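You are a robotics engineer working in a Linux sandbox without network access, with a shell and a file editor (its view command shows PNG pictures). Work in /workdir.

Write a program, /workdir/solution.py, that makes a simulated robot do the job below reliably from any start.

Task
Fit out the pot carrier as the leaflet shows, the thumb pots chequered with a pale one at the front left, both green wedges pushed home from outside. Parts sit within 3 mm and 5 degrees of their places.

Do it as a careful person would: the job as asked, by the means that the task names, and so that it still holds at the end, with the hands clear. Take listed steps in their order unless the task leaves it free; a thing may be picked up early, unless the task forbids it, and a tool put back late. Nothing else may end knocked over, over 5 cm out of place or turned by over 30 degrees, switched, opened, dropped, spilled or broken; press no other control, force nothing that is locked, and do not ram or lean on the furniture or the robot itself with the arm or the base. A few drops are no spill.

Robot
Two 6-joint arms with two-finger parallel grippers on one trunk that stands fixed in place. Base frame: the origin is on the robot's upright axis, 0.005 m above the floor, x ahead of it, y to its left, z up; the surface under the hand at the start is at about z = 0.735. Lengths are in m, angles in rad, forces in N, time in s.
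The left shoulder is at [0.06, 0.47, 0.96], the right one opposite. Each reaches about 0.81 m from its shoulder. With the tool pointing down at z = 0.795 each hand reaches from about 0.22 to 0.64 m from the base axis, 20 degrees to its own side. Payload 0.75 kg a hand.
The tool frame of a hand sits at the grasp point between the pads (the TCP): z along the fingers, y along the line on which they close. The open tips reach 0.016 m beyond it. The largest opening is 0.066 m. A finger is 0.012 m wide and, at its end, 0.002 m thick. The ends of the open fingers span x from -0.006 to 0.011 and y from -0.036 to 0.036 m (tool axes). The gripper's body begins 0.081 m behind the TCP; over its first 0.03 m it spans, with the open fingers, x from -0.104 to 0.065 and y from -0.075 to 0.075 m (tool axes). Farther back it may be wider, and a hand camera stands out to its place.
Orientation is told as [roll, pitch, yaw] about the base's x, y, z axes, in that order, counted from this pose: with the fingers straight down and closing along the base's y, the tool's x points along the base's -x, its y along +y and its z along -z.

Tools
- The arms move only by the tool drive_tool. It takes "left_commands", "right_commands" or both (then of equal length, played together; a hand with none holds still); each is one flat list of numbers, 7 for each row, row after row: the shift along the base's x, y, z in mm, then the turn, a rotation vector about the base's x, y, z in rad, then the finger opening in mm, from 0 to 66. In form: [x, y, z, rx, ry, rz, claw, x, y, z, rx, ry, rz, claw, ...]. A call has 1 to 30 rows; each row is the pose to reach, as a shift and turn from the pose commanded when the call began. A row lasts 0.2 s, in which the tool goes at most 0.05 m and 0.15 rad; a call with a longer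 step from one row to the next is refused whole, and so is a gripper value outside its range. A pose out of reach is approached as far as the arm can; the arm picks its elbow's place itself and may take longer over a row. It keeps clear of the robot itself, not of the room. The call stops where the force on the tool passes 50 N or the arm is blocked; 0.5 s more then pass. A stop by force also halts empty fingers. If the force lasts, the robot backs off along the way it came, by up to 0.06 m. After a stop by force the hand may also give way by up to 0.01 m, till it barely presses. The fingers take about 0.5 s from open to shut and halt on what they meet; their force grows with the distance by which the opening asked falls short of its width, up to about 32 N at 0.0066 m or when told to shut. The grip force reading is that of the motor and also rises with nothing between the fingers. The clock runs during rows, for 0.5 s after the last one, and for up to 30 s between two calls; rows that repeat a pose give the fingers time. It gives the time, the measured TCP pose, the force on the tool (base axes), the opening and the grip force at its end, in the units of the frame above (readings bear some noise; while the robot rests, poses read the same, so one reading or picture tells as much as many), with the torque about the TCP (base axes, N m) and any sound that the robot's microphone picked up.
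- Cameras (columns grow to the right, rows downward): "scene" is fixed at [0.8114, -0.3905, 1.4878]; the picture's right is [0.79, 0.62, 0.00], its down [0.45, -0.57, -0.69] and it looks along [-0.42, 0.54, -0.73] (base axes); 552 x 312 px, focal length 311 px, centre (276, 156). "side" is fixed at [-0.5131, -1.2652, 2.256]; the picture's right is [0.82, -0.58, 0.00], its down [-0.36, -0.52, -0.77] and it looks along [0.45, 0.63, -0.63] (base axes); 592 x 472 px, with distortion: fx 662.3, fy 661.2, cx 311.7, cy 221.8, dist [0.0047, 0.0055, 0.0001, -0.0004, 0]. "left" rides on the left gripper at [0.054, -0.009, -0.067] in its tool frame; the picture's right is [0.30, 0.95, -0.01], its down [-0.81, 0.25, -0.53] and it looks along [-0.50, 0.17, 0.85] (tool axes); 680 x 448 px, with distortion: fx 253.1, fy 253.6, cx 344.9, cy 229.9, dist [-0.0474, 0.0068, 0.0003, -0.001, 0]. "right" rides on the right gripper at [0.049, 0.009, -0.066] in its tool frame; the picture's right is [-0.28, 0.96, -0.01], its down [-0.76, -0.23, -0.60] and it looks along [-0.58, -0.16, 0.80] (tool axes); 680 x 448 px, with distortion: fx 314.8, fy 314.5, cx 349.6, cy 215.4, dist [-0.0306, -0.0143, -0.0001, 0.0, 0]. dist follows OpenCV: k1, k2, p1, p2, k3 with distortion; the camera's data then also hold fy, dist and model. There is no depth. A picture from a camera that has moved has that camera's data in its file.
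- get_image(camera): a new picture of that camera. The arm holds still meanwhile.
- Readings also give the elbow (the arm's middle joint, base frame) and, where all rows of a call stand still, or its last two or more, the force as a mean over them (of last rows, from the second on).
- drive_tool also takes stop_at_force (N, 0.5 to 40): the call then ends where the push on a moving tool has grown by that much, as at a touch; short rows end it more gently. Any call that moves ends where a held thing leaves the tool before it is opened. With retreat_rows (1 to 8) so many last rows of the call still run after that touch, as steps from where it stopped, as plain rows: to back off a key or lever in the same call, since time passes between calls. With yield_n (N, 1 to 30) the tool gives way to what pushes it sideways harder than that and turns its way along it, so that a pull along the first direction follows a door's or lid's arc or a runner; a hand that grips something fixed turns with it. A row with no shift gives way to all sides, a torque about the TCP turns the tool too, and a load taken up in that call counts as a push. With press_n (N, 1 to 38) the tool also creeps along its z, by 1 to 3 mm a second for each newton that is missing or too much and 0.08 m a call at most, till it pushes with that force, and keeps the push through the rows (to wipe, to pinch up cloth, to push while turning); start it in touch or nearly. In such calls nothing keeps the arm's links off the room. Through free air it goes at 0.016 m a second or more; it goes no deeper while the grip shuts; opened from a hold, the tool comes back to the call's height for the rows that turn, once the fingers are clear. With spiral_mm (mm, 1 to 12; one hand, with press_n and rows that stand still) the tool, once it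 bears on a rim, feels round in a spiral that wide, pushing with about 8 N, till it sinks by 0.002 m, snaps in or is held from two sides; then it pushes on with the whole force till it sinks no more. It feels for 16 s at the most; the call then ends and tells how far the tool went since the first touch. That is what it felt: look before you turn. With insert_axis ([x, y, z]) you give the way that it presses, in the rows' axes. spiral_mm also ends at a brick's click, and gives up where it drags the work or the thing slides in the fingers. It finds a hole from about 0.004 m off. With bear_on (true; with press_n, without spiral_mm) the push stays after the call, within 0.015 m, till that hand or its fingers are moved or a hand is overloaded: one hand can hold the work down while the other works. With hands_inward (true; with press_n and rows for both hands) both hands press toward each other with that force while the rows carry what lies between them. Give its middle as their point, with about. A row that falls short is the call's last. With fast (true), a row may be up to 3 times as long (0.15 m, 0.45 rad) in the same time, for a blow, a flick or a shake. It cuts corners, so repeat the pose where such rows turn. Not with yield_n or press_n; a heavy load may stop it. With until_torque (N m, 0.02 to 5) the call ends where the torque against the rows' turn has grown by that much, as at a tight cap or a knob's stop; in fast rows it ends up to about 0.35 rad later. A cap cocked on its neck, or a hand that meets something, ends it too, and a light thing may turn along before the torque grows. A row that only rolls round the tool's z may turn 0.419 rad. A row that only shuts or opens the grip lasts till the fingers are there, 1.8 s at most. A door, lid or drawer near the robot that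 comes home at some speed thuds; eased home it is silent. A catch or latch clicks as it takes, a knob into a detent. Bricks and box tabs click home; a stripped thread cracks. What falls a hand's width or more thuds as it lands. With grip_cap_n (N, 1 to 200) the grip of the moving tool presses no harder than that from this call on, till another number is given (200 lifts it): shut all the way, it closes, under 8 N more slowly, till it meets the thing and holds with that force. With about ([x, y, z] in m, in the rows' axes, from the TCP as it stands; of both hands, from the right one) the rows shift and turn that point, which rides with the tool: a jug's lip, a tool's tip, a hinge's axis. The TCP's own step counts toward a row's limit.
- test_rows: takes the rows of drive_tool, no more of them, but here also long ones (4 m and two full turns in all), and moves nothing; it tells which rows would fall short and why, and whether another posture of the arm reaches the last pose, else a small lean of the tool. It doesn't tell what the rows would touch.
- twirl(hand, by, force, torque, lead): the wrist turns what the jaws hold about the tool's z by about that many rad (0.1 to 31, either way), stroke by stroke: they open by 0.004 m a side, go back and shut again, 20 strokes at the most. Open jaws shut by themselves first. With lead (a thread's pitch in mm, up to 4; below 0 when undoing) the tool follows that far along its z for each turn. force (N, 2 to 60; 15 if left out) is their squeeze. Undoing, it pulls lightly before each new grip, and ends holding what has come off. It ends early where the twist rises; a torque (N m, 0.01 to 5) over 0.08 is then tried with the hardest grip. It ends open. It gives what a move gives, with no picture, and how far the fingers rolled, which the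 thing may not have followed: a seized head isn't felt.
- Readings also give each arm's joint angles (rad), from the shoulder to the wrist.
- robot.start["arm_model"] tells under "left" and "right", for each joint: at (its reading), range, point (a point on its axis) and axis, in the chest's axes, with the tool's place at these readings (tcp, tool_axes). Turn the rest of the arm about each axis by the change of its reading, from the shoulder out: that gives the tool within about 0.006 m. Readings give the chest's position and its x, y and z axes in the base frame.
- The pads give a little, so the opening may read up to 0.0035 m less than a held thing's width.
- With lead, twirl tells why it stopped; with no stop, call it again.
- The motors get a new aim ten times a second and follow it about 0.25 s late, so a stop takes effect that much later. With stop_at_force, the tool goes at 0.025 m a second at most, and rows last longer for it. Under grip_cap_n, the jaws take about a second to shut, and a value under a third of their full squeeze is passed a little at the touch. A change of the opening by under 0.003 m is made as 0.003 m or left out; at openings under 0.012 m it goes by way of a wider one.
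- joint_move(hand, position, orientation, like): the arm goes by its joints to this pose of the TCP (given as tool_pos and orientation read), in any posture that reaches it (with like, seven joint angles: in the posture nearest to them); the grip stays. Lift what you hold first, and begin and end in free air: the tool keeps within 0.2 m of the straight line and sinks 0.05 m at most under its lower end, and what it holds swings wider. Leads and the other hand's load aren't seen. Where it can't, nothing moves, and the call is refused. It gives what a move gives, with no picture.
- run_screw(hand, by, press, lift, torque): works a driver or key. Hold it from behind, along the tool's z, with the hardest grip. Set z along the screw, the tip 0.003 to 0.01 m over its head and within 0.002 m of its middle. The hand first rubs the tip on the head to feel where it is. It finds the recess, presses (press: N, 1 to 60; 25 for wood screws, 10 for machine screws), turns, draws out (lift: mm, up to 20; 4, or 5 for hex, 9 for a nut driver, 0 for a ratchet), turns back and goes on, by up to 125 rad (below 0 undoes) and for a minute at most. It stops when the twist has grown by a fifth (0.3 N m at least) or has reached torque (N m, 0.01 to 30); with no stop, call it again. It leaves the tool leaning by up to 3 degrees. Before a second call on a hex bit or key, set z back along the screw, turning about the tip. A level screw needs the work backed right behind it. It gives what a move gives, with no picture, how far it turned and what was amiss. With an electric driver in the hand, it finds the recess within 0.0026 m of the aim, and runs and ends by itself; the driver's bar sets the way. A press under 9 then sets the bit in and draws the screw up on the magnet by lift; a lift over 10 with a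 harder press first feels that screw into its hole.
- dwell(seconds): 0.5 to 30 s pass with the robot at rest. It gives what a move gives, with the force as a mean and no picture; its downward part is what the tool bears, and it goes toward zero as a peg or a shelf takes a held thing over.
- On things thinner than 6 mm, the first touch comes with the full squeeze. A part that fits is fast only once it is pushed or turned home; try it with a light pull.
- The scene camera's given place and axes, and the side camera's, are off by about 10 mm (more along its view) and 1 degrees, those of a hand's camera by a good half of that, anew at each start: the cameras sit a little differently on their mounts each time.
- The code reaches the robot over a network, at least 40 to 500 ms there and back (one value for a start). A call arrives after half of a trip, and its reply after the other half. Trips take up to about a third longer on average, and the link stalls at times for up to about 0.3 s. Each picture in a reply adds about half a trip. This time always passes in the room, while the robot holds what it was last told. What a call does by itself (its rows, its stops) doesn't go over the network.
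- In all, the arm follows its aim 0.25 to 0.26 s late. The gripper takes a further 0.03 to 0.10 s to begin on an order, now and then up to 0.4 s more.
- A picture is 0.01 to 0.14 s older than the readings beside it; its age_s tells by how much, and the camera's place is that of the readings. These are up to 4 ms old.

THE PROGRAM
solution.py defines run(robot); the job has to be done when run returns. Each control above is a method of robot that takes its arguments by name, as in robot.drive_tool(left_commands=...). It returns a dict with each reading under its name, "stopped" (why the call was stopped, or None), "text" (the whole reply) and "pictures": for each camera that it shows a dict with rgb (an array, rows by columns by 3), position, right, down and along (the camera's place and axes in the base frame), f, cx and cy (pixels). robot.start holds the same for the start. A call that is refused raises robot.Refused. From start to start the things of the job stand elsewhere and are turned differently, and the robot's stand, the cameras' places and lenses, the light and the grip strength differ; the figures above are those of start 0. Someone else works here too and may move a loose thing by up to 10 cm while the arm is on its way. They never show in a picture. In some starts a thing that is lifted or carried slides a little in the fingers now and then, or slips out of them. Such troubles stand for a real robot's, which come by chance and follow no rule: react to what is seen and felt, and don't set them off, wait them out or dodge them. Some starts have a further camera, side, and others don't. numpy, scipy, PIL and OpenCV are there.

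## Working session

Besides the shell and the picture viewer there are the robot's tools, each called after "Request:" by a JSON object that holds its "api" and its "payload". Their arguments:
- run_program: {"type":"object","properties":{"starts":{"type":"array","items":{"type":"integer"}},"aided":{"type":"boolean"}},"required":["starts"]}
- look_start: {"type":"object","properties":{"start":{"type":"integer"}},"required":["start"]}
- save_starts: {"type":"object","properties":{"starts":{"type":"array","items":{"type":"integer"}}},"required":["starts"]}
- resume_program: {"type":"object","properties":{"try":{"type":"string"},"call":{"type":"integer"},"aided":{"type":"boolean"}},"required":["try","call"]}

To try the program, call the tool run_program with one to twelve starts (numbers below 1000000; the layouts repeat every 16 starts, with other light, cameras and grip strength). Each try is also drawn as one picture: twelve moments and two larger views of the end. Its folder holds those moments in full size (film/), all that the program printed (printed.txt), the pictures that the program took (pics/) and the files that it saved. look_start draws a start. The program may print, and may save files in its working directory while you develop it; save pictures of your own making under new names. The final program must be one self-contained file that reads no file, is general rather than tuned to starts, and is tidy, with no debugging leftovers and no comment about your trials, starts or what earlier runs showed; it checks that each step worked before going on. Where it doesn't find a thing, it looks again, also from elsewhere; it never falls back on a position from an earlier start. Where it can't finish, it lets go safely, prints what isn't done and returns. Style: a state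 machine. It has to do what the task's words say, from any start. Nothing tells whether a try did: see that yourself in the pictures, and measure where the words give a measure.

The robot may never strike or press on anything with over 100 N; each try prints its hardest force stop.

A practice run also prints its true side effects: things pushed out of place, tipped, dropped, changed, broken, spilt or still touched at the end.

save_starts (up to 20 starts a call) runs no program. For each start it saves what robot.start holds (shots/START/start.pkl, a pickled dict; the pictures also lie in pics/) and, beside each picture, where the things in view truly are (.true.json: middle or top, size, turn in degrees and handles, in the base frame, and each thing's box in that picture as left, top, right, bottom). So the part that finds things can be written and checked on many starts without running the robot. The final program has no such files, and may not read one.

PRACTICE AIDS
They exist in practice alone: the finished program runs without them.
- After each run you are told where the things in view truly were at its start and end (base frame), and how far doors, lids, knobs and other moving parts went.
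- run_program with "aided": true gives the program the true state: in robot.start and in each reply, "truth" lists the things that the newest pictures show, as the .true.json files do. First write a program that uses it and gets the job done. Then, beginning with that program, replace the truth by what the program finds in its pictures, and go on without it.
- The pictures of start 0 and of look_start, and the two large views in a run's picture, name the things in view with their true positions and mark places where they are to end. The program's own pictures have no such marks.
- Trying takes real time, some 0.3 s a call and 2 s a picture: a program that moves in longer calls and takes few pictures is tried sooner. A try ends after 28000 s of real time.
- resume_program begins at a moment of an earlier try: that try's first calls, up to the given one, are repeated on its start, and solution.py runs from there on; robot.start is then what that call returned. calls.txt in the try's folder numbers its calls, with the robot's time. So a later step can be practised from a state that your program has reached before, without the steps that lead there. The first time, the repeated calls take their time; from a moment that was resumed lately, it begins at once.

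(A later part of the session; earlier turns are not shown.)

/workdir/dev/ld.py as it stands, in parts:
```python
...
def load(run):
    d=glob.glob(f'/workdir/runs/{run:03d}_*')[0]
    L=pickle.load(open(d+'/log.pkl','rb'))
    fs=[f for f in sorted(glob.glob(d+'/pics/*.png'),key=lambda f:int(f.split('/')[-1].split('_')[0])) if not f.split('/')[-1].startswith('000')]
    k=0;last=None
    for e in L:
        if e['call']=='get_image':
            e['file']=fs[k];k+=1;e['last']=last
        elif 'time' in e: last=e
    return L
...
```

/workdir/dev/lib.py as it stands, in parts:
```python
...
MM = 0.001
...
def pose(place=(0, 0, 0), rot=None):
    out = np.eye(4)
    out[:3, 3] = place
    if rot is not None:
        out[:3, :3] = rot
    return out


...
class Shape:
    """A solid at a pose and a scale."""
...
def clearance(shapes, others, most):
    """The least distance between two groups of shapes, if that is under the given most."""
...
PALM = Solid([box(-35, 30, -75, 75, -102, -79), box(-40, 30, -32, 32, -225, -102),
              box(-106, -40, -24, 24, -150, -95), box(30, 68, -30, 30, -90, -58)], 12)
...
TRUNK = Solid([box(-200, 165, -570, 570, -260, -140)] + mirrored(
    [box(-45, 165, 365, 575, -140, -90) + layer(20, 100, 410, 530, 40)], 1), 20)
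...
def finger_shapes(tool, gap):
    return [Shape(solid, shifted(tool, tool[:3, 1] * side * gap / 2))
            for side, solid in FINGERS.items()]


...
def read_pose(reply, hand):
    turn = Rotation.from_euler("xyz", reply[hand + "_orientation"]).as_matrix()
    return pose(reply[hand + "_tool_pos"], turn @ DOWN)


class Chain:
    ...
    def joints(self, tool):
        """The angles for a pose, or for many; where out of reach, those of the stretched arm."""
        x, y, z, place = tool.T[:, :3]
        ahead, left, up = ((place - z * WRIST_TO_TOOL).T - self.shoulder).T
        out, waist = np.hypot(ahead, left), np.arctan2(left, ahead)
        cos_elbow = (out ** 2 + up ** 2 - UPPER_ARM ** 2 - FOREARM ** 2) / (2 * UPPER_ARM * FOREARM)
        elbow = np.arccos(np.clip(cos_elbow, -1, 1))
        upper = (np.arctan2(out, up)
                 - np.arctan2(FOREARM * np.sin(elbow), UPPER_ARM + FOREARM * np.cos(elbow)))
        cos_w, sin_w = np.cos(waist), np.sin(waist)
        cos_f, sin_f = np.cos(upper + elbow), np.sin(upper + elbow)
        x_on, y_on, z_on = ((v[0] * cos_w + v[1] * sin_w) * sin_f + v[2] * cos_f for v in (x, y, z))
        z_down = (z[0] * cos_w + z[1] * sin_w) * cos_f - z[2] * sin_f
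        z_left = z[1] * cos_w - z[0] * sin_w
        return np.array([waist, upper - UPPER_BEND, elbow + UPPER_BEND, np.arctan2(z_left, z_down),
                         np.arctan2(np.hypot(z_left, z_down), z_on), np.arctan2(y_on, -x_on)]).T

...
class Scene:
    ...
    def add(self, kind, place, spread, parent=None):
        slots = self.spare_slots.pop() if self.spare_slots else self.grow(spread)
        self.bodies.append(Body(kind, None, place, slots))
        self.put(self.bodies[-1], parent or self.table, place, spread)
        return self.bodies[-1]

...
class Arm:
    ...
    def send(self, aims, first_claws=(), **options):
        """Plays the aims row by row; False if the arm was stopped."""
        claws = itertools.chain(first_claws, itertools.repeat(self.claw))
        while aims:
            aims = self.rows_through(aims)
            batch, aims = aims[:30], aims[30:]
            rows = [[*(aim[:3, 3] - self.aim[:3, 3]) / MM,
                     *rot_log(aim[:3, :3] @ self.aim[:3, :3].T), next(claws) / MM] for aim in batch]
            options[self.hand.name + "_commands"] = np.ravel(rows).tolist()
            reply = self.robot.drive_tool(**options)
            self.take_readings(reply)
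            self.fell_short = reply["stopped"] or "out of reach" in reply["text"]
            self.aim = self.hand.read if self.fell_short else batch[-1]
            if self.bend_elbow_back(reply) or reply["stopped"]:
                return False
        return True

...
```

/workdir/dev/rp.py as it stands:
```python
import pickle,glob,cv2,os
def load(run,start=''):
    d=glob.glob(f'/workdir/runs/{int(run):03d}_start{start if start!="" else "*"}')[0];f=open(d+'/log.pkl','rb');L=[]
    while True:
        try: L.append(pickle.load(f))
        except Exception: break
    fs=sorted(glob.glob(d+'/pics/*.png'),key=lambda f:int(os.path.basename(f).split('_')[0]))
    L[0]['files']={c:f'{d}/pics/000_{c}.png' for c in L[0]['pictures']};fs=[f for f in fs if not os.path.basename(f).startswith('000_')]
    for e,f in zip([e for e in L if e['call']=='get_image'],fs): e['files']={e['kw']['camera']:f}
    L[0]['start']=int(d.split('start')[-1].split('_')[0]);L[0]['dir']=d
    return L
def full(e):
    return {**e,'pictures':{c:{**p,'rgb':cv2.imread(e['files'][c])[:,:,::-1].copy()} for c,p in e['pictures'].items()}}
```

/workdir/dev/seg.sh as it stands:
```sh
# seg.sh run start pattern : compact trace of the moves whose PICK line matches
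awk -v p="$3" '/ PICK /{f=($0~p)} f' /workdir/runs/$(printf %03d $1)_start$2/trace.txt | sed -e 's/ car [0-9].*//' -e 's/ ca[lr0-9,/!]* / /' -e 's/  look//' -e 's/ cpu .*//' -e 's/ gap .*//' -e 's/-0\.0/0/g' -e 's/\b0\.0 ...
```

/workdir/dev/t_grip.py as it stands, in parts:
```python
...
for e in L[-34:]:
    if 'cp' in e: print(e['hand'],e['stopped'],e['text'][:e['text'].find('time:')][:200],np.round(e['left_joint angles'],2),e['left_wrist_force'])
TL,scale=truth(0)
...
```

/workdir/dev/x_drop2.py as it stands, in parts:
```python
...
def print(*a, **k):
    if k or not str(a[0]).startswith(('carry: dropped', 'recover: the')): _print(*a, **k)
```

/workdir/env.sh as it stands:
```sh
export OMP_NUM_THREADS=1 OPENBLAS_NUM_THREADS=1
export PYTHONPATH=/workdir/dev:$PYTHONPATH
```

```bash
cd /workdir && . env.sh && c(){ sed -e 's/ car [0-9].*//' -e 's/  look//' -e 's/ cpu .*//' -e 's/ gap .*//' -e 's/-0\.0/0/g' -e 's/\b0\.0\b/0/g' -e 's/\b0\././g'; }; awk '$1>285 && $1<700' runs/039_start144/trace.txt | grep "moved si\| si[0-9!]" | c | sed -e 's/ po[0-9!/]*//g' -e 's/ sh[0-9!/]*//g' -e 's/ in\[.*//'| tail -12 | cut -c1-110; cat dev/ov.py | head -30; sed -n '/^class Scene/,$p' src/d_world.py | sed -n '/def edge_fit/,/def study_pot/p'; cat dev/hooks.py | cut -c1-200 | head -60
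```

```text
289  l si87/216 tool[51.2 3.2 -131.6 | -1.8 -.1 -.8]
291  l st97/200 si88/360 tool[11.3 -2.3 -30.0 | -.2 -.5 .5]
293  l st97/206 si87/364 tool[8.4 -2.7 -21.9 | .7 -.2 .1]
295  l st99/203 si86/364 tool[8.0 -1.0 -22.2 | .3 -.3 .2]
297  l st98/223 si85/366 tool[-1.0 .7 -.7 | 0 -.5 .2]
300  l si72/366 [297.7 117.1 35.5 | -.4 .8 .7]
302  l ca85/384 si89/363 [.4 -1.8 160.0 | -1.4 -2.2 1.7]
307    moved si [ 1.  -.5 -1.1] [ .  -.8 -. ]
698  l ca93/420 si98/180 [-.6 -.5 -.3 | -.4 0 -.3]
# ov.py run start n[p][,n...] [zoom] [cols] [kind]: pictures with the believed edges; with kind, cropped round the nearest such body
from tr import *
import rp
def snaps(L):
    f=open(L[0]['dir']+'/snaps.pkl','rb');S={}
    while True:
        try: s=pickle.load(f);S[s['n']]=s
        except Exception: return S
if __name__=='__main__':
  L=rp.load(sys.argv[1],sys.argv[2]);S=snaps(L);ims=[];z=float(sys.argv[4]) if len(sys.argv)>4 else 1
  for a in sys.argv[3].split(','):
    n=min(S,key=lambda k:abs(k-int(a.rstrip('p'))));e=[e for e in L if e['n']==n][0];c=e['kw']['camera'];p=Picture(rp.full(e)['pictures'][c]);s=S[n];F=[]
    sh=[Shape(SOLIDS[k],inv(s['camera'])@T,s['scale']) for k,T,_ in s['bodies']];fi=[(x,0) for T,g in s['hands'].values() for x in finger_shapes(inv(s['camera'])@T,g)]
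    for (k,T,seen),me in zip(s['bodies'],sh):
        if a[-1]!='p': F.append((EdgeFit(p,SOLIDS[k],me.place,s['scale'],[(x,0) for x in sh if x is not me]+fi),(0,0,255) if k=='carrier' else (255,0,0) if seen else (255,255,0)))
    im=draw(p,F,z)
    if len(sys.argv)>6:
        me=min([x for x,b in zip(sh,s['bodies']) if b[0].startswith(sys.argv[6])],key=lambda x:min(np.linalg.norm(x.middle-(inv(s['camera'])@T)[:3,3]) for T,g in s['hands'].values()))
        u=(p.size-p.project(me.middle))*z;x,y=np.clip(u-(170,150),0,np.array(im.shape[1::-1])-(340,300)).astype(int);im=im[y:y+300,x:x+340].copy()
    cv2.putText(im,str(n)+c[0],(3,15),0,.5,(255,255,0));ims.append(im)
  grid(ims,int(sys.argv[5]) if len(sys.argv)>5 else 2)
    def edge_fit(self, picture, kind, place, but=(), usable=None):
        """Seen edge on, the sign's faces act as mirrors, and only its near edge can be told."""
        eye = apply(inv(place), picture.camera[:3, 3])
        if kind == "sign" and abs(unit(eye)[1]) < EDGE_ON:
            kind = "sign's top" if eye[2] - SIGN_HIGH * MM > eye[0] / 3 else "sign's side"
        return EdgeFit(picture, SOLIDS[kind], inv(picture.camera) @ place, self.scale,
                       self.screens(picture, but), usable)

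    def see_fingers(self, picture):
        """Finds how the camera sits on its hand from the fingers in its picture."""
        hand = picture.hand
        solid = finger_ends(hand.gap)
        fingers = self.add("fingers", hand.place, doubt(0.15, 0.15), hand)
        fit = EdgeFit(picture, solid, inv(hand.camera.local), 1.0,
                      usable=solid.points[:, 2] > solid.low[2] + 0.5 * MM)
        fit.solve(self.doubt_between(fingers, hand.camera))
        if fit.share > 0.45:
            self.absorb(fingers, hand.camera, fit)
        self.remove(fingers)
        picture.camera = hand.camera.place
        return fit

    def _fit(self, picture, body, step=np.zeros(7), more=0.0):
        fit = self.edge_fit(picture, body.kind, nudged(body.place, step[:6]), [body])
        return fit.solve(self.doubt_between(body, picture.hand.camera) + more)

    def _fit_as_moved(self, body, more, least):
        """A fit at another pose that all the pictures bear out clearly better, or None.

        A single edge of the body is too little to believe in a long way.
        """
        best, most = None, worth(body.fits) + 0.04
        for picture in (fit.picture for fit in body.fits):
            moved = self._fit(picture, body, more=more)
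            is_likely = moved.solid is body.solid or np.linalg.norm(moved.step[:3]) < 9 * MM
            if is_likely and moved.share > least + 0.08 + 10 / moved.count:
                left = 4 * np.linalg.inv(moved.information + moved.stiffness)
                fits = [moved] + [self._fit(fit.picture, body, moved.step, left)
                                  for fit in body.fits if fit.picture is not picture]
                value = (worth(fits) - 10 / sum(fit.count for fit in fits)
                         - 0.006 * moved.step @ moved.stiffness @ moved.step)
                if value > most:
                    best, most = moved, value
        return best

    def see(self, pictures, body, more=None, least=0.55):
        """Fits a known body: True if it is there, False if not, None if it can't be told.

        With more, a covariance, it is also sought as if it had been moved by about that much.
        """
        body.fits = [fit for fit in (self._fit(p, body) for p in pictures) if fit.count >= 25]
        if not body.fits:
            return None
        fits = body.fits
        if more is not None and min(fit.share for fit in fits) < 0.96:
            moved = self._fit_as_moved(body, np.pad(more, (0, 1)), least)
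            if moved:
                self.loosen(body, more)
                fits[:] = [moved] + [fit for fit in fits if fit.picture is not moved.picture]
        fresh = True
        for k, picture in enumerate([fit.picture for fit in fits]):
            fits[k] = fits[k] if fresh else self._fit(picture, body)
            if fits[k].share > least + 5 / (fits[k].count + 1):
                self.absorb(body, picture.hand.camera, fits[k])
                body.sightings, fresh = body.sightings + 1, False
                for each in pictures:
                    each.camera = each.hand.camera.place
        return bool(not fresh and mean_of(fits, lambda fit: fit.share, 0) > least)

    def study_pot(self, picture, pot):


# ---- dev hooks (logging only)
import pickle as _pk2, time as _tm2
_LOG = open('trace.txt', 'w'); _SN = open('snaps.pkl', 'wb'); _F = []
def _say(*a): print(REC.n, *a, file=_LOG, flush=True)
def _wrap(cls, name, before=None, after=None):
    f = getattr(cls, name)
    def g(self, *a, **k):
        if before: before(self, *a, **k)
        r = f(self, *a, **k)
        if after: after(self, r, *a, **k)
        return r
    setattr(cls, name, g)
def _err(part, seat, scale):
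    m = pose(part.solid.middle * scale); e = offset(seat.nearest(part.place, scale) @ m, part.place @ m)
    return '[%.1f %.1f %.1f | %.1f %.1f %.1f]' % (*e[:3] / MM, *e[3:] / DEG)
def _after_look(self, p, hand, *focus, wide=False, second=None):
    sc = self.scene; F = _F[0]
    fit = [b for b in sc.bodies if b.fits and b.fits[0].picture.n >= p.n]
    s = ' '.join('%s%s%s' % (b.kind[:2], '' if b.seen else '!', ','.join('%s%.0f/%d' % (f.picture.hand.name[0] if second else '', 100 * f.share, f.count) for f in b.fits)) for b in fit if b in focus o
    m = F.move
    if m and m.part in focus:
        if F.state in ('approach', 'grip'):
            e = offset(m.grip.tool(m.part.place, m.slack) @ pose(PINCH), m.hand.place @ pose(PINCH)); s += ' tool[%.1f %.1f %.1f | %.1f %.1f %.1f]' % (*e[:3] / MM, *e[3:] / DEG)
        elif m.seat: s += ' ' + _err(m.part, m.seat, sc.scale)
        if m.part.parent is m.hand:
            e = offset(pose(PINCH), m.part.local @ m.grip.local @ pose(PINCH)); s += ' in[%.1f %.1f %.1f | %.1f %.1f %.1f] gap %.1f' % (*e[:3] / MM, *e[3:] / DEG, m.hand.gap / MM)
        if F.carrier in focus: s += ' car %.1f %.1f %.1f' % (*F.carrier.place[:2, 3] / MM, yaw_of(F.carrier.place) / DEG)
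    _say('  look', hand.name[0], s)
    for n, h in ((p.n, hand), (p.n + 1, second))[:2 if second else 1]: _pk2.dump(dict(n=n, scale=sc.scale, camera=h.camera.place, hands={h.name: (h.place, h.gap) for h in sc.hands.values()}, table_z=s
_wrap(Arm, 'snap', after=lambda s, p: setattr(p, 'n', REC.n))
_wrap(Eyes, 'look', after=_after_look)
_wrap(Fitter, '__init__', after=lambda s, *a: _F.append(s))
def _state(name):
    def before(s):
        s.state = name; m = s.move
        _say(name.upper().replace('APPROACH', 'PICK'), *([s.seat and s.seat.name, '->', m.seat.name, m.hand.name, 'at', m.part.place[:3, 3].round(3), 'x %.0f tilt %.0f slack %.0f open %.0f' % (m.grip.
        if name in ('choose', 'finish', 'recover'):
            try: _pk2.dump(_plain(s), open('scene%04d.pkl' % REC.n, 'wb'))
            except Exception as e: _say('dump failed', e)
    return before
def _plain(s):
    sc = s.scene; g = sc.ground
    return dict(scale=sc.scale, table=sc.table.local, ground=dict(height=g.height.astype(np.float16), seen_past=g.seen_past, wall=g.wall),
                hands={n: dict(errors=h.errors, read=h.read, gap=h.gap, mount=h.camera.local, hue=h.table_hue) for n, h in sc.hands.items()},
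                bodies=[(b.kind, b.place, getattr(b.parent, 'kind', None) or b.parent.name, b.shades, next((t.name for t in s.seats if t.part is b), None)) for b in sc.bodies], done=[t.name for t in s
for _s in State:
    if hasattr(Fitter, _s.value): _wrap(Fitter, _s.value, before=_state(_s.value))
_wrap(Fitter, 'after_trouble', before=lambda s, st, t: _say('TROUBLE', t))
_wrap(Scene, '_fit_as_moved', after=lambda s, r, b, *a: r and _say('   moved', b.kind[:2], (r.step[:3] / MM).round(1), (r.step[3:6] / DEG).round(1)))
_wrap(Eyes, 'go_see', after=lambda s, r, h, *a, **k: r or _say('NOTE no viewpoint', h.name))
_wrap(Fitter, 'replan_put', before=lambda s: setattr(s, '_was', s.move.seat), after=lambda s, r: s._was is s.move.seat or _say('NOTE aside'))
_wrap(Fitter, 'look_closer', before=lambda s, h, t, *a: _say('NOTE closer', t.name, _err(t.part, t, s.scene.scale)))
_wrap(Arm, 'dip', before=lambda s, *a: _say('  dip'))
```

```bash
cd /workdir/dev && . ../env.sh && python3 ov.py 39 144 700p,700,702p,702,704p,704 2.6 4 sign; cd ..; sed -n '/^class EdgeFit/,/^def mean_of/p' src/c_vision.py; sed -n '/^def worth/,/^$/p' src/*.py; grep -n "sign\|SIGN" src/b_parts.py; grep -n "EDGE_ON =" src/*.py
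```

```text
class EdgeFit:
    """Fits one solid to one picture.

    A step has seven numbers: a shift and a turn in the solid's own axes, and a change of scale.
    """

    PIXEL_VARIANCE = 0.7 ** 2
    BEVEL = 0.3 * MM

    def __init__(self, picture, solid, seen_as, scale, screens=(), usable=None):
        self.picture, self.solid, self.seen_as, self.scale = picture, solid, seen_as, scale
        self.screens = screens
        self.usable = np.ones(len(solid.points), bool) if usable is None else usable
        self.step = np.zeros(7)
        self.share = self.snug = self.merit = 0.0
        self.chosen = self._visible(self.step)
        self.count = len(self.chosen)
        self.information, self.pull, self.stiffness = np.zeros((7, 7)), np.zeros(7), None

    def _placed(self, step, chosen):
        place, scale = nudged(self.seen_as, step[:6]), self.scale + step[6]
        points = apply(place, self.solid.points[chosen] * scale)
        pixels = self.picture.project(points)
        along = self.solid.along[chosen] @ place[:3, :3].T
        return place, scale, points, pixels, self.picture.project(points + along * MM) - pixels

    def _visible(self, step, most=420):
        solid, chosen = self.solid, np.flatnonzero(self.usable)
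        place, scale, points, pixels, along = self._placed(step, chosen)
        density = solid.rank[chosen] / (np.linalg.norm(along, axis=1) + 1e-9)
        shown = self.picture.inside(pixels) & (points[:, 2] > 0.02) & (density < 0.45)
        if shown.sum() > 3 * most:
            shown &= density < np.sort(density[shown])[3 * most]
        chosen, points, density = chosen[shown], points[shown], density[shown]
        lifted = solid.points[chosen] + solid.outward[chosen] * 0.1 * MM
        free = solid.hit(inv(place)[:3, 3] / scale, lifted) > (9 if solid.outline_only else 1)
        for shape, grown in self.screens:
            nearer = points[free] - unit(points[free]) * (1.5 * MM + 2 * grown)
            free[free] = ~shape.hides(np.zeros(3), nearer, grown)
        return chosen[free][np.argsort(density[free])[:most]]

    def _linearised(self, step, chosen):
        """Pixels, outward normals, and how far a step moves each pixel along its normal."""
        place, scale, points, pixels, along = self._placed(step, chosen)
        normals = unit(along[:, ::-1] * (-1, 1))
        moved = self.picture.project(points[:, None] + place[:3, :3].T * 1e-5) - pixels[:, None]
        slope = (moved * normals[:, None]).sum(2) / 1e-5
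        sign = np.where((slope * self.solid.outward[chosen]).sum(1) < 0, -1, 1)[:, None]
        slope, own = slope * sign, self.solid.points[chosen]
        rows = np.c_[slope, np.cross(own * scale, slope), (slope * own).sum(1)]
        return pixels, normals * sign, rows

    def _rough_scores(self, steps, chosen, bins, blur):
        own = (self.solid.points[chosen] * (self.scale + steps[:, 6, None, None]))
        turns = self.seen_as[:3, :3] @ Rotation.from_rotvec(steps[:, 3:6]).as_matrix()
        points = own @ turns.transpose(0, 2, 1) + apply(self.seen_as, steps[:, :3])[:, None]
        pixels = self.picture.project(points.astype(np.float32))
        at = np.clip(pixels + 0.5, 0, self.picture.size - 1).astype(int)
        return self.picture.edge_maps(blur)[bins, at[..., 1], at[..., 0]].mean(1) / 255

    def _search(self, spread, rows, normals):
        """A few distinct steps within the spread at which edges line up roughly."""
        random = np.random.default_rng(0)
        chosen, bins = self.chosen[:110], bin_of(normals[:110])
        root = np.linalg.cholesky(spread)
        sizes, axes = np.linalg.svd(rows @ root / np.sqrt(len(rows)), full_matrices=False)[1:]
        root = root @ axes.T
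        blurs = [b for b in (5, 2.5, 1.2) if b < sizes[0] * 0.7] or [1.2]
        number = int(np.clip(25 * np.prod(np.maximum(1, 1.5 * sizes / blurs[0])), 150, 4000))
        tries = random.normal(size=(number, 7)) * np.where(sizes > 0.4 * blurs[0], 1.3, 0.2)
        for blur in np.repeat(blurs, 2):
            scores = (self._rough_scores(tries @ root.T, chosen, bins, blur)
                      - 0.002 * (tries ** 2).sum(1))
            tries, kept = tries[np.argsort(-scores)[:200]], []
            while len(tries) and len(kept) < 8:
                kept.append(tries[0])
                tries = tries[np.linalg.norm((tries - tries[0]) * sizes, axis=1) > 1.3 * blur]
            jolts = random.normal(size=(40, 1, 7)) * np.minimum(0.45 * blur / (sizes + 1e-9), 0.5)
            jolts[0] = 0
            tries = (np.array(kept) + jolts).reshape(-1, 7)
        return np.array(kept[:3]) @ root.T

    def _refined(self, step, stiffness, first_reach):
        chosen = self._visible(step) if step.any() else self.chosen
        if len(chosen) < 12:
            return None
        for reach, widths in ((first_reach, (first_reach / 2, first_reach / 3, 1.0)),
                              (2.5, (0.9, 0.7, 0.7))):
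            pixels, normals, rows = self._linearised(step, chosen)
            places, sure = self.picture.steps_across(pixels, normals, reach)
            blur = np.hypot(1, self.BEVEL * np.linalg.norm(rows[:, :3], axis=1, keepdims=True))
            places, rows = places / blur, rows / blur
            change, each = np.zeros(7), np.arange(len(rows))
            for width in widths:
                misses = places - (rows @ change)[:, None]
                weights = sure / (1 + (misses / width) ** 2) ** 2
                best = weights.argmax(1)
                weighted = rows.T * weights[each, best] / self.PIXEL_VARIANCE
                information = weighted @ rows
                pull = weighted @ places[each, best]
                change = np.linalg.solve(information + stiffness, pull - stiffness @ step)
            pull = pull + information @ step
            step = step + change
        misses = places - (rows @ change)[:, None]
        met = (np.minimum(1, 4 * sure) * np.clip(2 - np.abs(misses) / 0.7, 0, 1)).max(1)
        ways = np.abs(self.solid.along[chosen]).argmax(1)
        share = np.average(met, weights=(np.bincount(ways)[ways] + 8.0) ** -0.6)
        snug = (np.minimum(1, 4 * sure) * np.exp(-2 * misses ** 2)).max(1).mean()
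        merit = share - step @ stiffness @ step / (60 + 2 * len(chosen))
        return merit, share, snug, step, information, pull, len(chosen)

    def solve(self, spread):
        """Finds the best step, given the covariance of the steps that are to be expected."""
        if self.count < 12:
            return self
        spread = spread + np.eye(7) * 1e-11
        _, normals, rows = self._linearised(np.zeros(7), self.chosen)
        doubt = np.percentile(np.sqrt(((rows @ spread) * rows).sum(1)), 90)
        starts = [np.zeros(7)] + (list(self._search(spread, rows, normals)) if doubt > 1.6 else [])
        self.stiffness = np.linalg.inv(spread)
        found = [f for f in (self._refined(s, self.stiffness, 4.0) for s in starts) if f]
        if found:
            (self.merit, self.share, self.snug, self.step, self.information, self.pull,
             self.count) = max(found, key=lambda f: f[0])
        return self
def worth(fits):
    return mean_of(fits, lambda fit: fit.share + fit.snug, 10)

14:SIGN_SLOT = -70.25
15:STAND_HIGH, STAND_FLOOR, SIGN_HIGH = 15.7, 4.0, 55.8
19:    """x runs along the carrier, and the sign's holder is on the front, at -y."""
85:SIGN = np.array(box(-29.9, 29.9, -1.6, 1.6, 0.35, SIGN_HIGH))  # as its rounded edges make it look
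90:    "sign": Solid([SIGN], 0.7, outline_only=True),
91:    "sign's top": Solid([box(-30, 30, -1.95, 1.95, SIGN_HIGH - 0.2, SIGN_HIGH)], 0.7, outline_only=True),
92:    "sign's side": Solid([box(29.8, 30, -1.95, 1.95, 0, SIGN_HIGH)], 0.7, outline_only=True),
94:    "sign in stand": Solid([STAND, SIGN + UP * STAND_FLOOR], outline_only=True),
99:COUNTS = {"handle": 1, "long divider": 1, "pot": 8, "short divider": 3, "sign": 1, "wedge": 2}
src/d_world.py:122:EDGE_ON = 0.22
```

View /workdir/v/a.png

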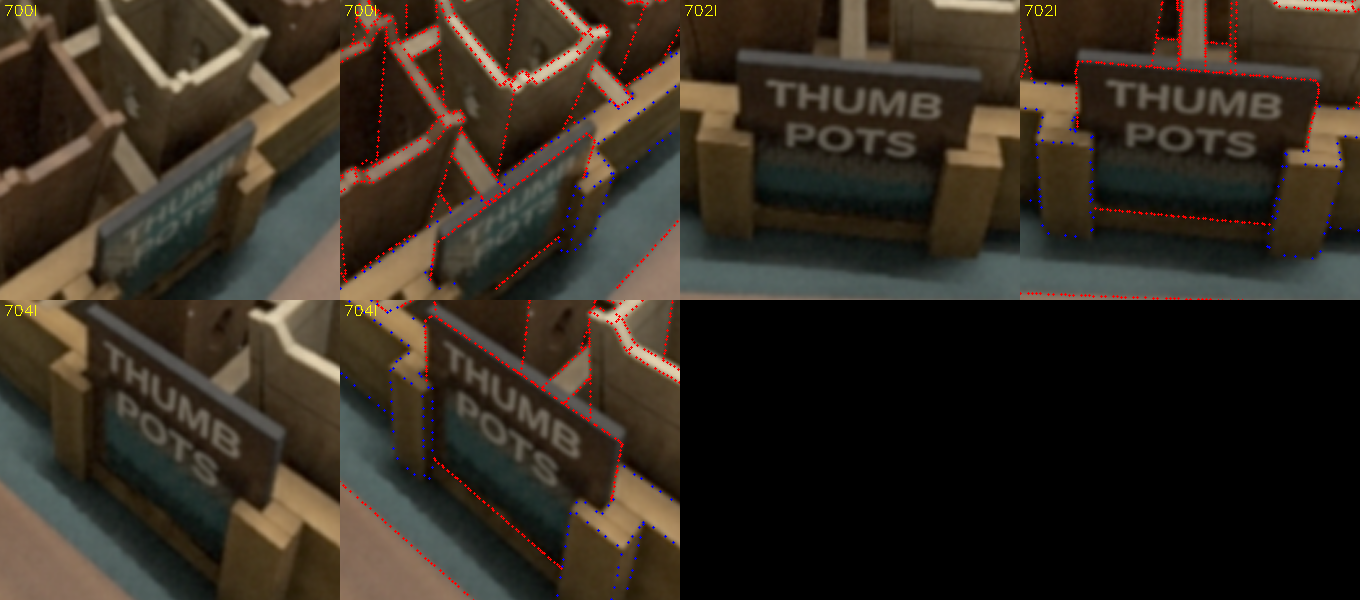

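```bash
cd /workdir && . env.sh; grep "PICK.*wedge" runs/039_start146/trace.txt | sed 's/ cpu.*//'; bash dev/seg.sh 39 146 wedge | awk '$1>=870 && $1<=925' | sed 's/ in\[.*//' | cut -c1-100
```

```text
615 PICK left wedge -> left wedge left at [0.241 0.169 0.746] x -16 tilt 0 slack 0 open 45
622 PICK left wedge -> left wedge left at [0.241 0.169 0.746] x -16 tilt 0 slack 0 open 45
637 PICK left wedge -> left wedge left at [0.267 0.283 0.746] x -16 tilt 10 slack 0 open 45
680 PICK right wedge -> right wedge left at [0.213 0.097 0.746] x -16 tilt 0 slack 0 open 45
693 PICK right wedge -> right wedge left at [0.213 0.097 0.746] x -16 tilt 10 slack 0 open 45
715 PICK right wedge -> right wedge left at [0.213 0.097 0.746] x -16 tilt 0 slack -10 open 45
726 PICK right wedge -> right wedge left at [0.213 0.097 0.746] x -16 tilt 0 slack 0 open 45
739 PICK right wedge -> table right at [0.213 0.097 0.746] x -16 tilt 0 slack 0 open 45
753 PICK right wedge -> table right at [0.213 0.097 0.746] x -16 tilt 10 slack 0 open 45
775 PICK right wedge -> table right at [0.213 0.097 0.746] x -16 tilt 10 slack 0 open 45
797 PICK right wedge -> right wedge left at [0.213 0.097 0.746] x -16 tilt 10 slack -10 open 45
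809 PICK right wedge -> right wedge left at [0.213 0.097 0.746] x -16 tilt 10 slack 0 open 45
831 PICK right wedge -> right wedge right at [0.213 0.097 0.746] x -16 tilt 30 slack 28 open 45
901 PICK right wedge -> right wedge right at [0.421 0.11  0.881] x -16 tilt 30 slack 0 open 28
870  r wer92/178,l87/124 [-5.3 -.2 .6 | -.1 .3 0]
873    moved [-5.  -.5 -.1] [ .  -.   .6]
873  r wer96/171,l82/128 [-2.5 -.6 1.0 | -.1 -.2 -.4]
876    moved [-5.2 -.6 -.1] [ .  -.   .5]
876  r wer93/171,l84/134 [-2.5 -.6 .5 | 0 .1 -.2]
879    moved [ 4.1 -1.4  .1] [-.  -.   .7]
879    moved we [-.8  .4 -.1] [.4 2.3 1.7]
879  r wer90/170,l87/136 [-2.4 -.4 2.8 | -.3 1.6 1.4]
882    moved [-4.2  .3 -.3] [-.   .1  .2]
882  r wer92/170,l77/137 [-2.3 -.7 1.6 | -.5 .1 .3]
885  r wer89/172,l81/137 [-2.8 -.6 1.6 | -.4 .3 0]
888    moved [-4.  -.6 -.1] [ .  -.   .3]
888  r wer91/171,l83/137 [-2.4 -.7 .4 | -.2 0 -.1]
891  r wer89/171,l80/136 [-2.3 -.5 1.7 | 0 .2 -1.3]
891 RELEASE
894 CHECK
896  r wer94/239,l88/147 [-1.9 .3 .5 | -.4 -.6 -.4]
896 NOTE closer right wedge [-1.9 .3 .5 | -.4 -.6 -.4]
899  r we82/201 [-2.0 .3 .4 | -.5 -.7 -.4]
901  r we83/219 [-2.0 .3 .4 | -.4 -.6 -.3]
901 CHOOSE
901 PICK right wedge -> right wedge right at [.421 .11  .881] x -16 tilt 30 slack 0 open 28
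903    moved po [ 4.  -3.   .2] [.2 .4 1.5]
903  r we99/179 tool[-16.2 -7.1 -34.6 | .7 -1.2 1.6]
904 GRIP
905  r we98/210 tool[-15.8 -1.0 -26.5 | 0 -.6 -.1]
907    moved we [-.4 -.3  .3] [-.8 -.5 -1.3]
907  r we99/140 tool[-2.2 -1.9 -.9 | -1.0 0 -.5]
909  r we94/197 tool[-2.9 1.6 -4.6 | .6 -.5 .4]
911  r we92/193 tool[1.2 2.4 1.2 | .4 0 0]
913  r we92/193 tool[1.4 2.3 .9 | .1 0 0]
914 LIFT
917    moved [-3.3 -.7  .1] [.  .  .9]
917  r wer92/114,l98/134 [-.4 -.2 .6 | -.6 -2.6 -3.6]
917 FEED
920    moved we [.8 .1 .1] [ .2 -2.3  .3]
920  r wel96/119,r100/68 [1.9 -.5 1.4 | .8 -2.3 .4]
920 RELEASE
923 CHECK
925  r wer96/232,l88/137 [-.5 -.4 .6 | .6 -.8 .4]
925 CHOOSE
925 REVIEW
```

```bash
cd /workdir && . env.sh && bash dev/seg.sh 39 146 wedge | awk '($1>=680 && $1<=715) || ($1>=739 && $1<=752) || ($1>=831 && $1<=846)' | grep -v "RECOVER\|CHOOSE\|GRIP" | sed 's/ in\[.*//' | cut -c1-80; cd dev; python3 ov.py 39 146 683p,689p,691p,691 0.9 2
```

```text
680  l wel94/256,r84/71 [-.9 -.2 .8 | -.8 1.1 -.3]
680 PICK right wedge -> right wedge left at [.213 .097 .746] x -16 tilt 0 slack 
684  l we98/170 tool[-1.0 -1.8 -179.3 | 1.7 -.9 -.4]
686  l we89/294 tool[.1 -2.0 -53.4 | .2 .2 -.1]
688  l we89/296 tool[0 -2.1 -53.4 | 0 .3 -.1]
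690  l we89/297 tool[-.1 -2.2 -53.4 | -.1 .4 -.1]
692  l we90/296 tool[-.1 -2.3 -53.4 | -.1 .4 -.2]
692 TROUBLE the fingers don't get round the wedge
693 PICK right wedge -> right wedge left at [.213 .097 .746] x -16 tilt 10 slack
695  l we96/171 tool[34.1 -.3 -173.7 | .1 .6 -.5]
697  l we87/316 tool[3.2 1.0 -50.0 | -.4 -.1 -.2]
699  l we86/317 tool[1.3 .9 -48.3 | -.6 -.9 .1]
701  l we84/320 tool[-.4 .5 -47.0 | -.8 -1.5 .5]
703  l we84/322 tool[-.8 .2 -43.6 | -1.0 -2.1 .6]
705  l we84/323 tool[-.8 -.7 -43.5 | -.9 -2.2 .6]
707  l we83/324 tool[-3.0 -.6 -43.1 | -.9 -2.9 .6]
709  l we85/324 tool[-2.0 -.7 -42.7 | -1.0 -2.7 .4]
711  l we83/324 tool[-2.5 -.8 -42.8 | -.8 -2.9 .5]
713  l we80/324 tool[-3.4 .3 -42.3 | -.8 -3.3 .6]
714 TROUBLE the fingers don't get round the wedge
715 PICK right wedge -> right wedge left at [.213 .097 .746] x -16 tilt 0 slack 
739 PICK right wedge -> table right at [.213 .097 .746] x -16 tilt 0 slack 0 ope
742  r we99/192 tool[-.7 -4.7 -165.6 | 1.3 -4.3 -.5]
744  r we96/284 tool[1.5 -2.4 -53.1 | 0 -.7 .1]
746  r we95/294 tool[2.5 -1.1 -46.2 | -.5 -.1 .3]
748  r we96/294 tool[2.5 -1.2 -46.4 | -.6 -.1 .3]
750  r we95/294 tool[2.5 -1.2 -46.4 | -.7 0 .3]
752  r we95/293 tool[2.5 -1.3 -46.5 | -.7 0 .3]
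752 TROUBLE the fingers don't get round the wedge
831 PICK right wedge -> right wedge right at [.213 .097 .746] x -16 tilt 30 slac
834  r  tool[-79.6 -8.1 -146.0 | -.3 -.9 1.4]
836  r we90/258 tool[-6.2 -27.5 -70.7 | -4.8 8.8 -6.9]
838  r we88/307 tool[-18.8 1.8 -29.5 | .2 -.2 -.5]
840  r we90/272 tool[.1 3.3 -1.8 | .1 .1 -.2]
842  r we93/269 tool[1.7 2.6 .3 | -.1 .2 .4]
844  r we90/269 tool[1.5 2.5 .2 | -.1 .1 .1]
846  r we94/270 tool[1.4 1.8 .3 | -.1 0 0]
```

View /workdir/v/a.png

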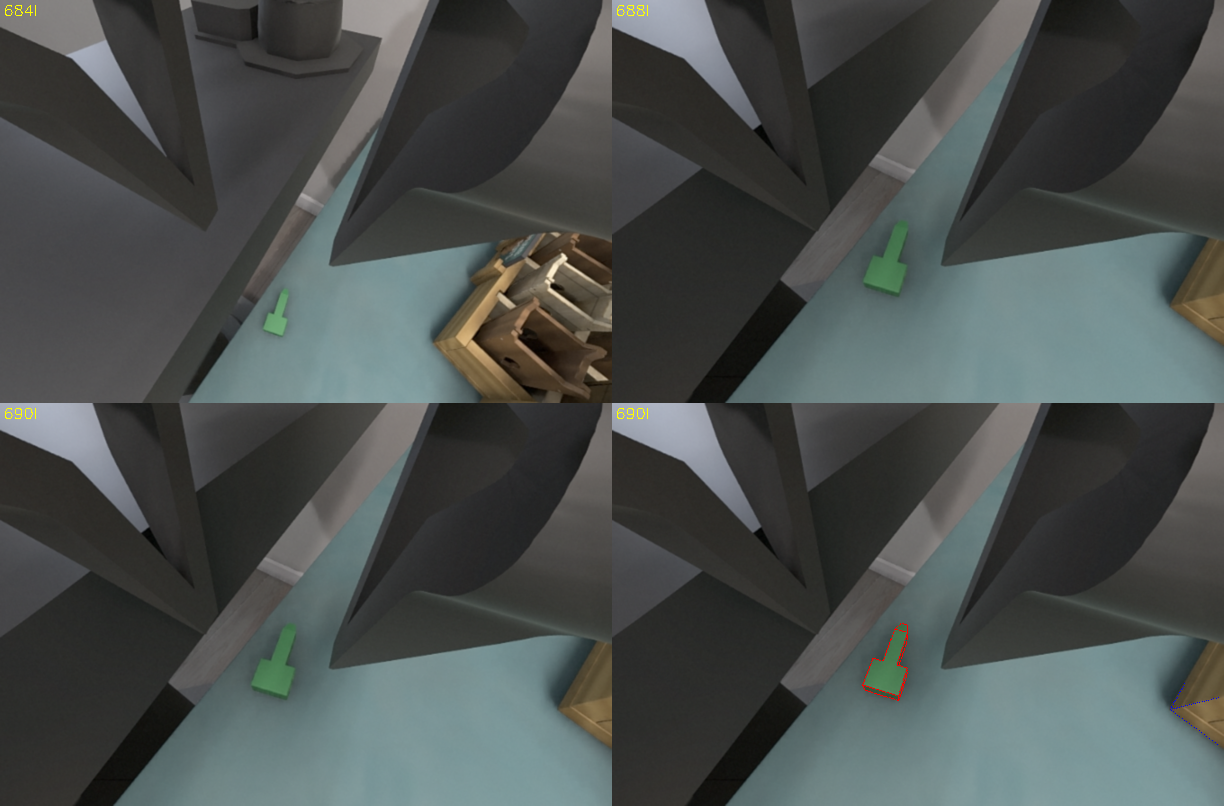

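```bash
cd /workdir/dev && . ../env.sh && python3 - <<'EOF'
import rp,numpy as np,glob,collections,re
E={e['n']:e for e in rp.load(39,146)}
for n in (685,689,747): print(n,E[n]['text'][:330].replace('\n',' | '),E[n]['left_wrist_force'])
from tr import *
np.set_printoptions(precision=3,suppress=True)
c=collections.Counter()
for run in (23,26,30,32,34,39):
  for d in sorted(glob.glob(f'/workdir/runs/{run:03d}_*')):
    s=d.split('start')[1]
    for e in rp.load(run,s):
        t=e.get('text','')
        if e['call']=='drive_tool' and not t.startswith('time'): c[re.sub(r'[-\d.]+','#',t.split('time:')[0])[:200],(run,s)==(39,'146')]+=1
for k,v in c.most_common(14): print(v,k)
EOF
sed -n '/^def room_for/,/^def viewpoint/p' ../src/e_space.py; grep -n "TRUNK\|own_width" ../src/*.py
```

```text
685 time: 1286.1 | left_tool_pos: [0.2175, 0.0842, 0.819] | left_orientation: [-0.03, -0.005, 1.695] | left_wrist_force: [0.3, -1.3, 2.4] | left_ft_torque: [0.09, 0.02, -0.07] | left_finger_gap: 0.0455 | left_finger_force: 0.2 | left_joint angles: [1.197, 0.442, 0.0, 1.805, -0.038, 0.894, 2.915] | left_elbow: [0.1259, 0.3009, 1.2061] | left hand out  [0.3, -1.3, 2.4]
689 time: 1289.3 | left_tool_pos: [0.2175, 0.0842, 0.819] | left_orientation: [-0.03, -0.005, 1.695] | left_wrist_force: [0.9, -0.9, 1.7] | left_ft_torque: [0.12, 0.0, 0.01] | left_finger_gap: 0.0455 | left_finger_force: 0.1 | left_joint angles: [1.197, 0.442, 0.0, 1.805, -0.038, 0.894, 2.915] | left_elbow: [0.1259, 0.3009, 1.2061] | left hand out of [0.9, -0.9, 1.7]
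747 time: 1371.9 | left_tool_pos: [0.3017, 0.4011, 1.0485] | left_orientation: [0.031, 0.014, -0.007] | left_wrist_force: [3.5, -1.1, 1.6] | left_ft_torque: [0.06, 0.04, 0.03] | left_finger_gap: 0.0455 | left_finger_force: 0.1 | left_joint angles: [0.297, -0.339, 0.0, 1.958, -0.024, 1.546, 0.29] | left_elbow: [0.0179, 0.4829, 1.263] | right_tool_pos: [3.5, -1.1, 1.6]
def room_for(scene, shapes, others, most):
    """How far these shapes stay from the others, the table, the wall and the robot's trunk."""
    corners, wall = np.concatenate([shape.corners() for shape in shapes]), scene.ground.wall
    most = min(most, corners[:, 2].min() - scene.table_z, -(corners @ wall[:3]).max() - wall[3])
    return clearance(shapes, others + [scene.trunk], most)


def cheapest(options, further_cost):
    """The best of (cost, option) pairs, where the rest of the cost is slow to work out."""
    best, least = None, np.inf
    for cost, option in sorted(options, key=lambda pair: pair[0]):
        if cost >= least:
            break
        cost += further_cost(option)
        if cost < least:
            best, least = option, cost
    return least, best


SIGHT_LINE = 20 * DEG


def viewpoint(scene, arm, points, distance, slant, but=(), keep_off=(), unlike=(), floor=0.0,
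../src/b_parts.py:113:TRUNK = Solid([box(-200, 165, -570, 570, -260, -140)] + mirrored(
../src/d_world.py:142:        self.own_width = self.hands["left"].chain.shoulder[1] + 0.1
../src/d_world.py:143:        self.ground = Ground(self.own_width)
../src/d_world.py:144:        self.trunk = Shape(TRUNK, pose(start["chest position"]))
../src/e_space.py:11:    def __init__(self, own_width):
../src/e_space.py:12:        self.wall = np.array([0, 1, 0, -own_width])
../src/e_space.py:14:        own_room = (self.spots[..., 0] < 0.27) & (np.abs(self.spots[..., 1]) < own_width)
../src/h_eyes.py:122:        scene.ground = Ground(scene.own_width)
```

```bash
cd /workdir/dev && . ../env.sh && python3 - <<'EOF'
import rp,numpy as np,glob,collections,re
from tr import *
E={e['n']:e for e in rp.load(39,146)}
for n in (685,747): print(n,[l for l in E[n]['text'].split('\n') if 'out of' in l])
np.set_printoptions(precision=3,suppress=True)
c=collections.Counter();seen=set()
for run in (23,26,30,32,34,39):
  for d in sorted(glob.glob(f'/workdir/runs/{run:03d}_*')):
    s=d.split('start')[1];L=rp.load(run,s);tk=Shape(TRUNK,pose(L[0]['chest position']))
    for e in L:
        for l in e.get('text','').split('\n'):
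            if 'out of reach' in l:
                c[re.sub(r'[-\d.]+|left|right','#',l)[:130],(run,s)==(39,'146')]+=1
                if (run,s)==(39,'146'):
                    h=l.split()[0];T=read_pose(e,h);k=tuple((T[:3,2:]*[10,200]).round().ravel())
                    if k not in seen: seen.add(k);print(e['n'],h,T[:3,3],T[:3,2],'y',T[:2,1],'palm %.0f fing %.0f'%(clearance([Shape(PALM,T)],[tk],.1)/MM,clearance(finger_shapes(T,e[h+'_finger_gap']),[tk],.1)/MM))
for k,v in c.most_common(8): print(v,k)
EOF
```

```text
685 ["left hand out of reach, approached as far as the arm can: row 6 (row 6: the arm would meet the robot's body; short by 0.021 m and 0.0 rad)"]
747 ["right hand out of reach, approached as far as the arm can: row 1 (row 1: the arm would meet the robot's body; short by 0.009 m and 0.017 rad)"]
414 right [ 0.448 -0.032  1.033] [-0.087  0.354 -0.931] y [-0.899 -0.431] palm 100 fing 100
685 left [0.217 0.084 0.819] [ 0.029  0.009 -1.   ] y [-0.992 -0.124] palm 54 fing 15
696 left [0.22  0.07  0.816] [ 0.013  0.187 -0.982] y [0.991 0.127] palm 51 fing 15
700 left [0.22  0.067 0.813] [ 0.015  0.165 -0.986] y [0.993 0.114] palm 48 fing 15
702 left [0.22  0.066 0.809] [ 0.02   0.153 -0.988] y [0.993 0.108] palm 45 fing 13
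706 left [0.219 0.065 0.808] [ 0.017  0.141 -0.99 ] y [0.993 0.11 ] palm 45 fing 13
712 left [0.22  0.065 0.807] [ 0.01   0.136 -0.991] y [0.993 0.112] palm 44 fing 13
718 left [0.217 0.074 0.818] [ 0.016  0.017 -1.   ] y [ 0.999 -0.052] palm 55 fing 14
729 left [0.216 0.08  0.823] [ 0.023  0.024 -0.999] y [-0.991 -0.128] palm 57 fing 15
731 left [0.217 0.081 0.818] [ 0.026  0.005 -1.   ] y [-0.993 -0.118] palm 54 fing 14
733 left [0.216 0.083 0.815] [ 0.028  0.005 -1.   ] y [-0.993 -0.117] palm 51 fing 12
735 left [0.218 0.083 0.812] [ 0.031 -0.01  -0.999] y [-0.993 -0.117] palm 48 fing 12
743 right [0.218 0.085 0.816] [ 0.016  0.036 -0.999] y [-0.98  -0.199] palm 49 fing 14
745 right [0.217 0.084 0.809] [ 0.008  0.021 -1.   ] y [-0.981 -0.193] palm 44 fing 12
756 right [0.215 0.076 0.815] [-0.011  0.174 -0.985] y [0.98  0.197] palm 51 fing 12
758 right [0.22  0.064 0.797] [-0.006  0.176 -0.984] y [0.983 0.179] palm 36 fing 10
760 right [0.22  0.058 0.798] [-0.004  0.205 -0.979] y [0.983 0.181] palm 33 fing 10
764 right [0.22  0.058 0.797] [ 0.002  0.21  -0.978] y [0.982 0.182] palm 32 fing 10
766 right [0.22  0.052 0.798] [ 0.006  0.239 -0.971] y [0.983 0.179] palm 33 fing 10
768 right [0.22  0.047 0.798] [ 0.015  0.257 -0.966] y [0.983 0.173] palm 35 fing 10
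770 right [0.221 0.038 0.798] [ 0.023  0.284 -0.959] y [0.984 0.165] palm 31 fing 11
772 right [0.22  0.03  0.801] [ 0.033  0.303 -0.952] y [0.983 0.164] palm 34 fing 11
774 right [0.221 0.029 0.801] [ 0.039  0.313 -0.949] y [0.983 0.161] palm 32 fing 11
778 right [0.215 0.079 0.816] [-0.01   0.184 -0.983] y [-0.979 -0.202] palm 39 fing 13
780 right [0.215 0.075 0.807] [-0.009  0.181 -0.983] y [-0.979 -0.2  ] palm 34 fing 10
801 left [0.214 0.08  0.824] [ 0.024 -0.14  -0.99 ] y [ 0.998 -0.057] palm 47 fing 14
816 left [0.219 0.077 0.811] [ 0.012  0.173 -0.985] y [-0.992 -0.125] palm 35 fing 13
820 left [0.219 0.077 0.807] [ 0.016  0.16  -0.987] y [-0.991 -0.126] palm 32 fing 12
824 left [0.221 0.074 0.805] [ 0.02   0.137 -0.99 ] y [-0.991 -0.126] palm 33 fing 13
828 left [0.221 0.072 0.804] [ 0.023  0.126 -0.992] y [-0.991 -0.129] palm 34 fing 13
181 ('# hand out of reach, approached as far as the arm can: row # (row #: joint # at its end (# is at the shoulder); short by # m and #', False)
89 ('# hand out of reach, approached as far as the arm can: row # (row #: joint #, # at its end (# is at the shoulder); short by # m an', False)
62 ("# hand out of reach, approached as far as the arm can: row # (row #: the arm would meet the robot's body; short by # m and # rad)", True)
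31 ('# hand out of reach, approached as far as the arm can: row # (row #: the arm is stretched; short by # m and # rad)', False)
25 ("# hand out of reach, approached as far as the arm can: row # (row #: the arm would meet the robot's body; short by # m and # rad)", False)
1 ('# hand out of reach, approached as far as the arm can: row # (row #: the arm is stretched; short by # m and # rad)', True)
```

```bash
cd /workdir && . env.sh && sed -n '/^class Body/,/^class Scene/p' src/d_world.py | grep -n "kind\|class " ; sed -n '/    def add(/,/    def remove/p' src/d_world.py; sed -n '/def looking_back/,/^$/p;/def recall/,/^$/p;/def missing/,/^$/p' src/d_world.py
```

```text
1:class Body:
4:    def __init__(self, kind, parent, local, slots):
5:        self.kind, self.parent, self.local, self.slots = kind, parent, local, slots
12:        return SOLIDS[self.kind]
33:class Hand:
119:class Scene:
    def add(self, kind, place, spread, parent=None):
        slots = self.spare_slots.pop() if self.spare_slots else self.grow(spread)
        self.bodies.append(Body(kind, None, place, slots))
        self.put(self.bodies[-1], parent or self.table, place, spread)
        return self.bodies[-1]

    def remove(self, body):
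    def missing(self, kind):
        return COUNTS[kind] - len(self.of_kind(kind))

    def looking_back(self):
        """For work on earlier pictures; the hands' readings are put back afterwards."""
        readings = {hand: hand.read for hand in self.hands.values()}
        yield
        for hand, read in readings.items():
            self.set_reading(hand, read)

    def recall(self, picture):
        """Goes back to the posture in which a picture was taken."""
        self.set_reading(picture.hand, picture.read)
        picture.camera = picture.hand.camera.place
```

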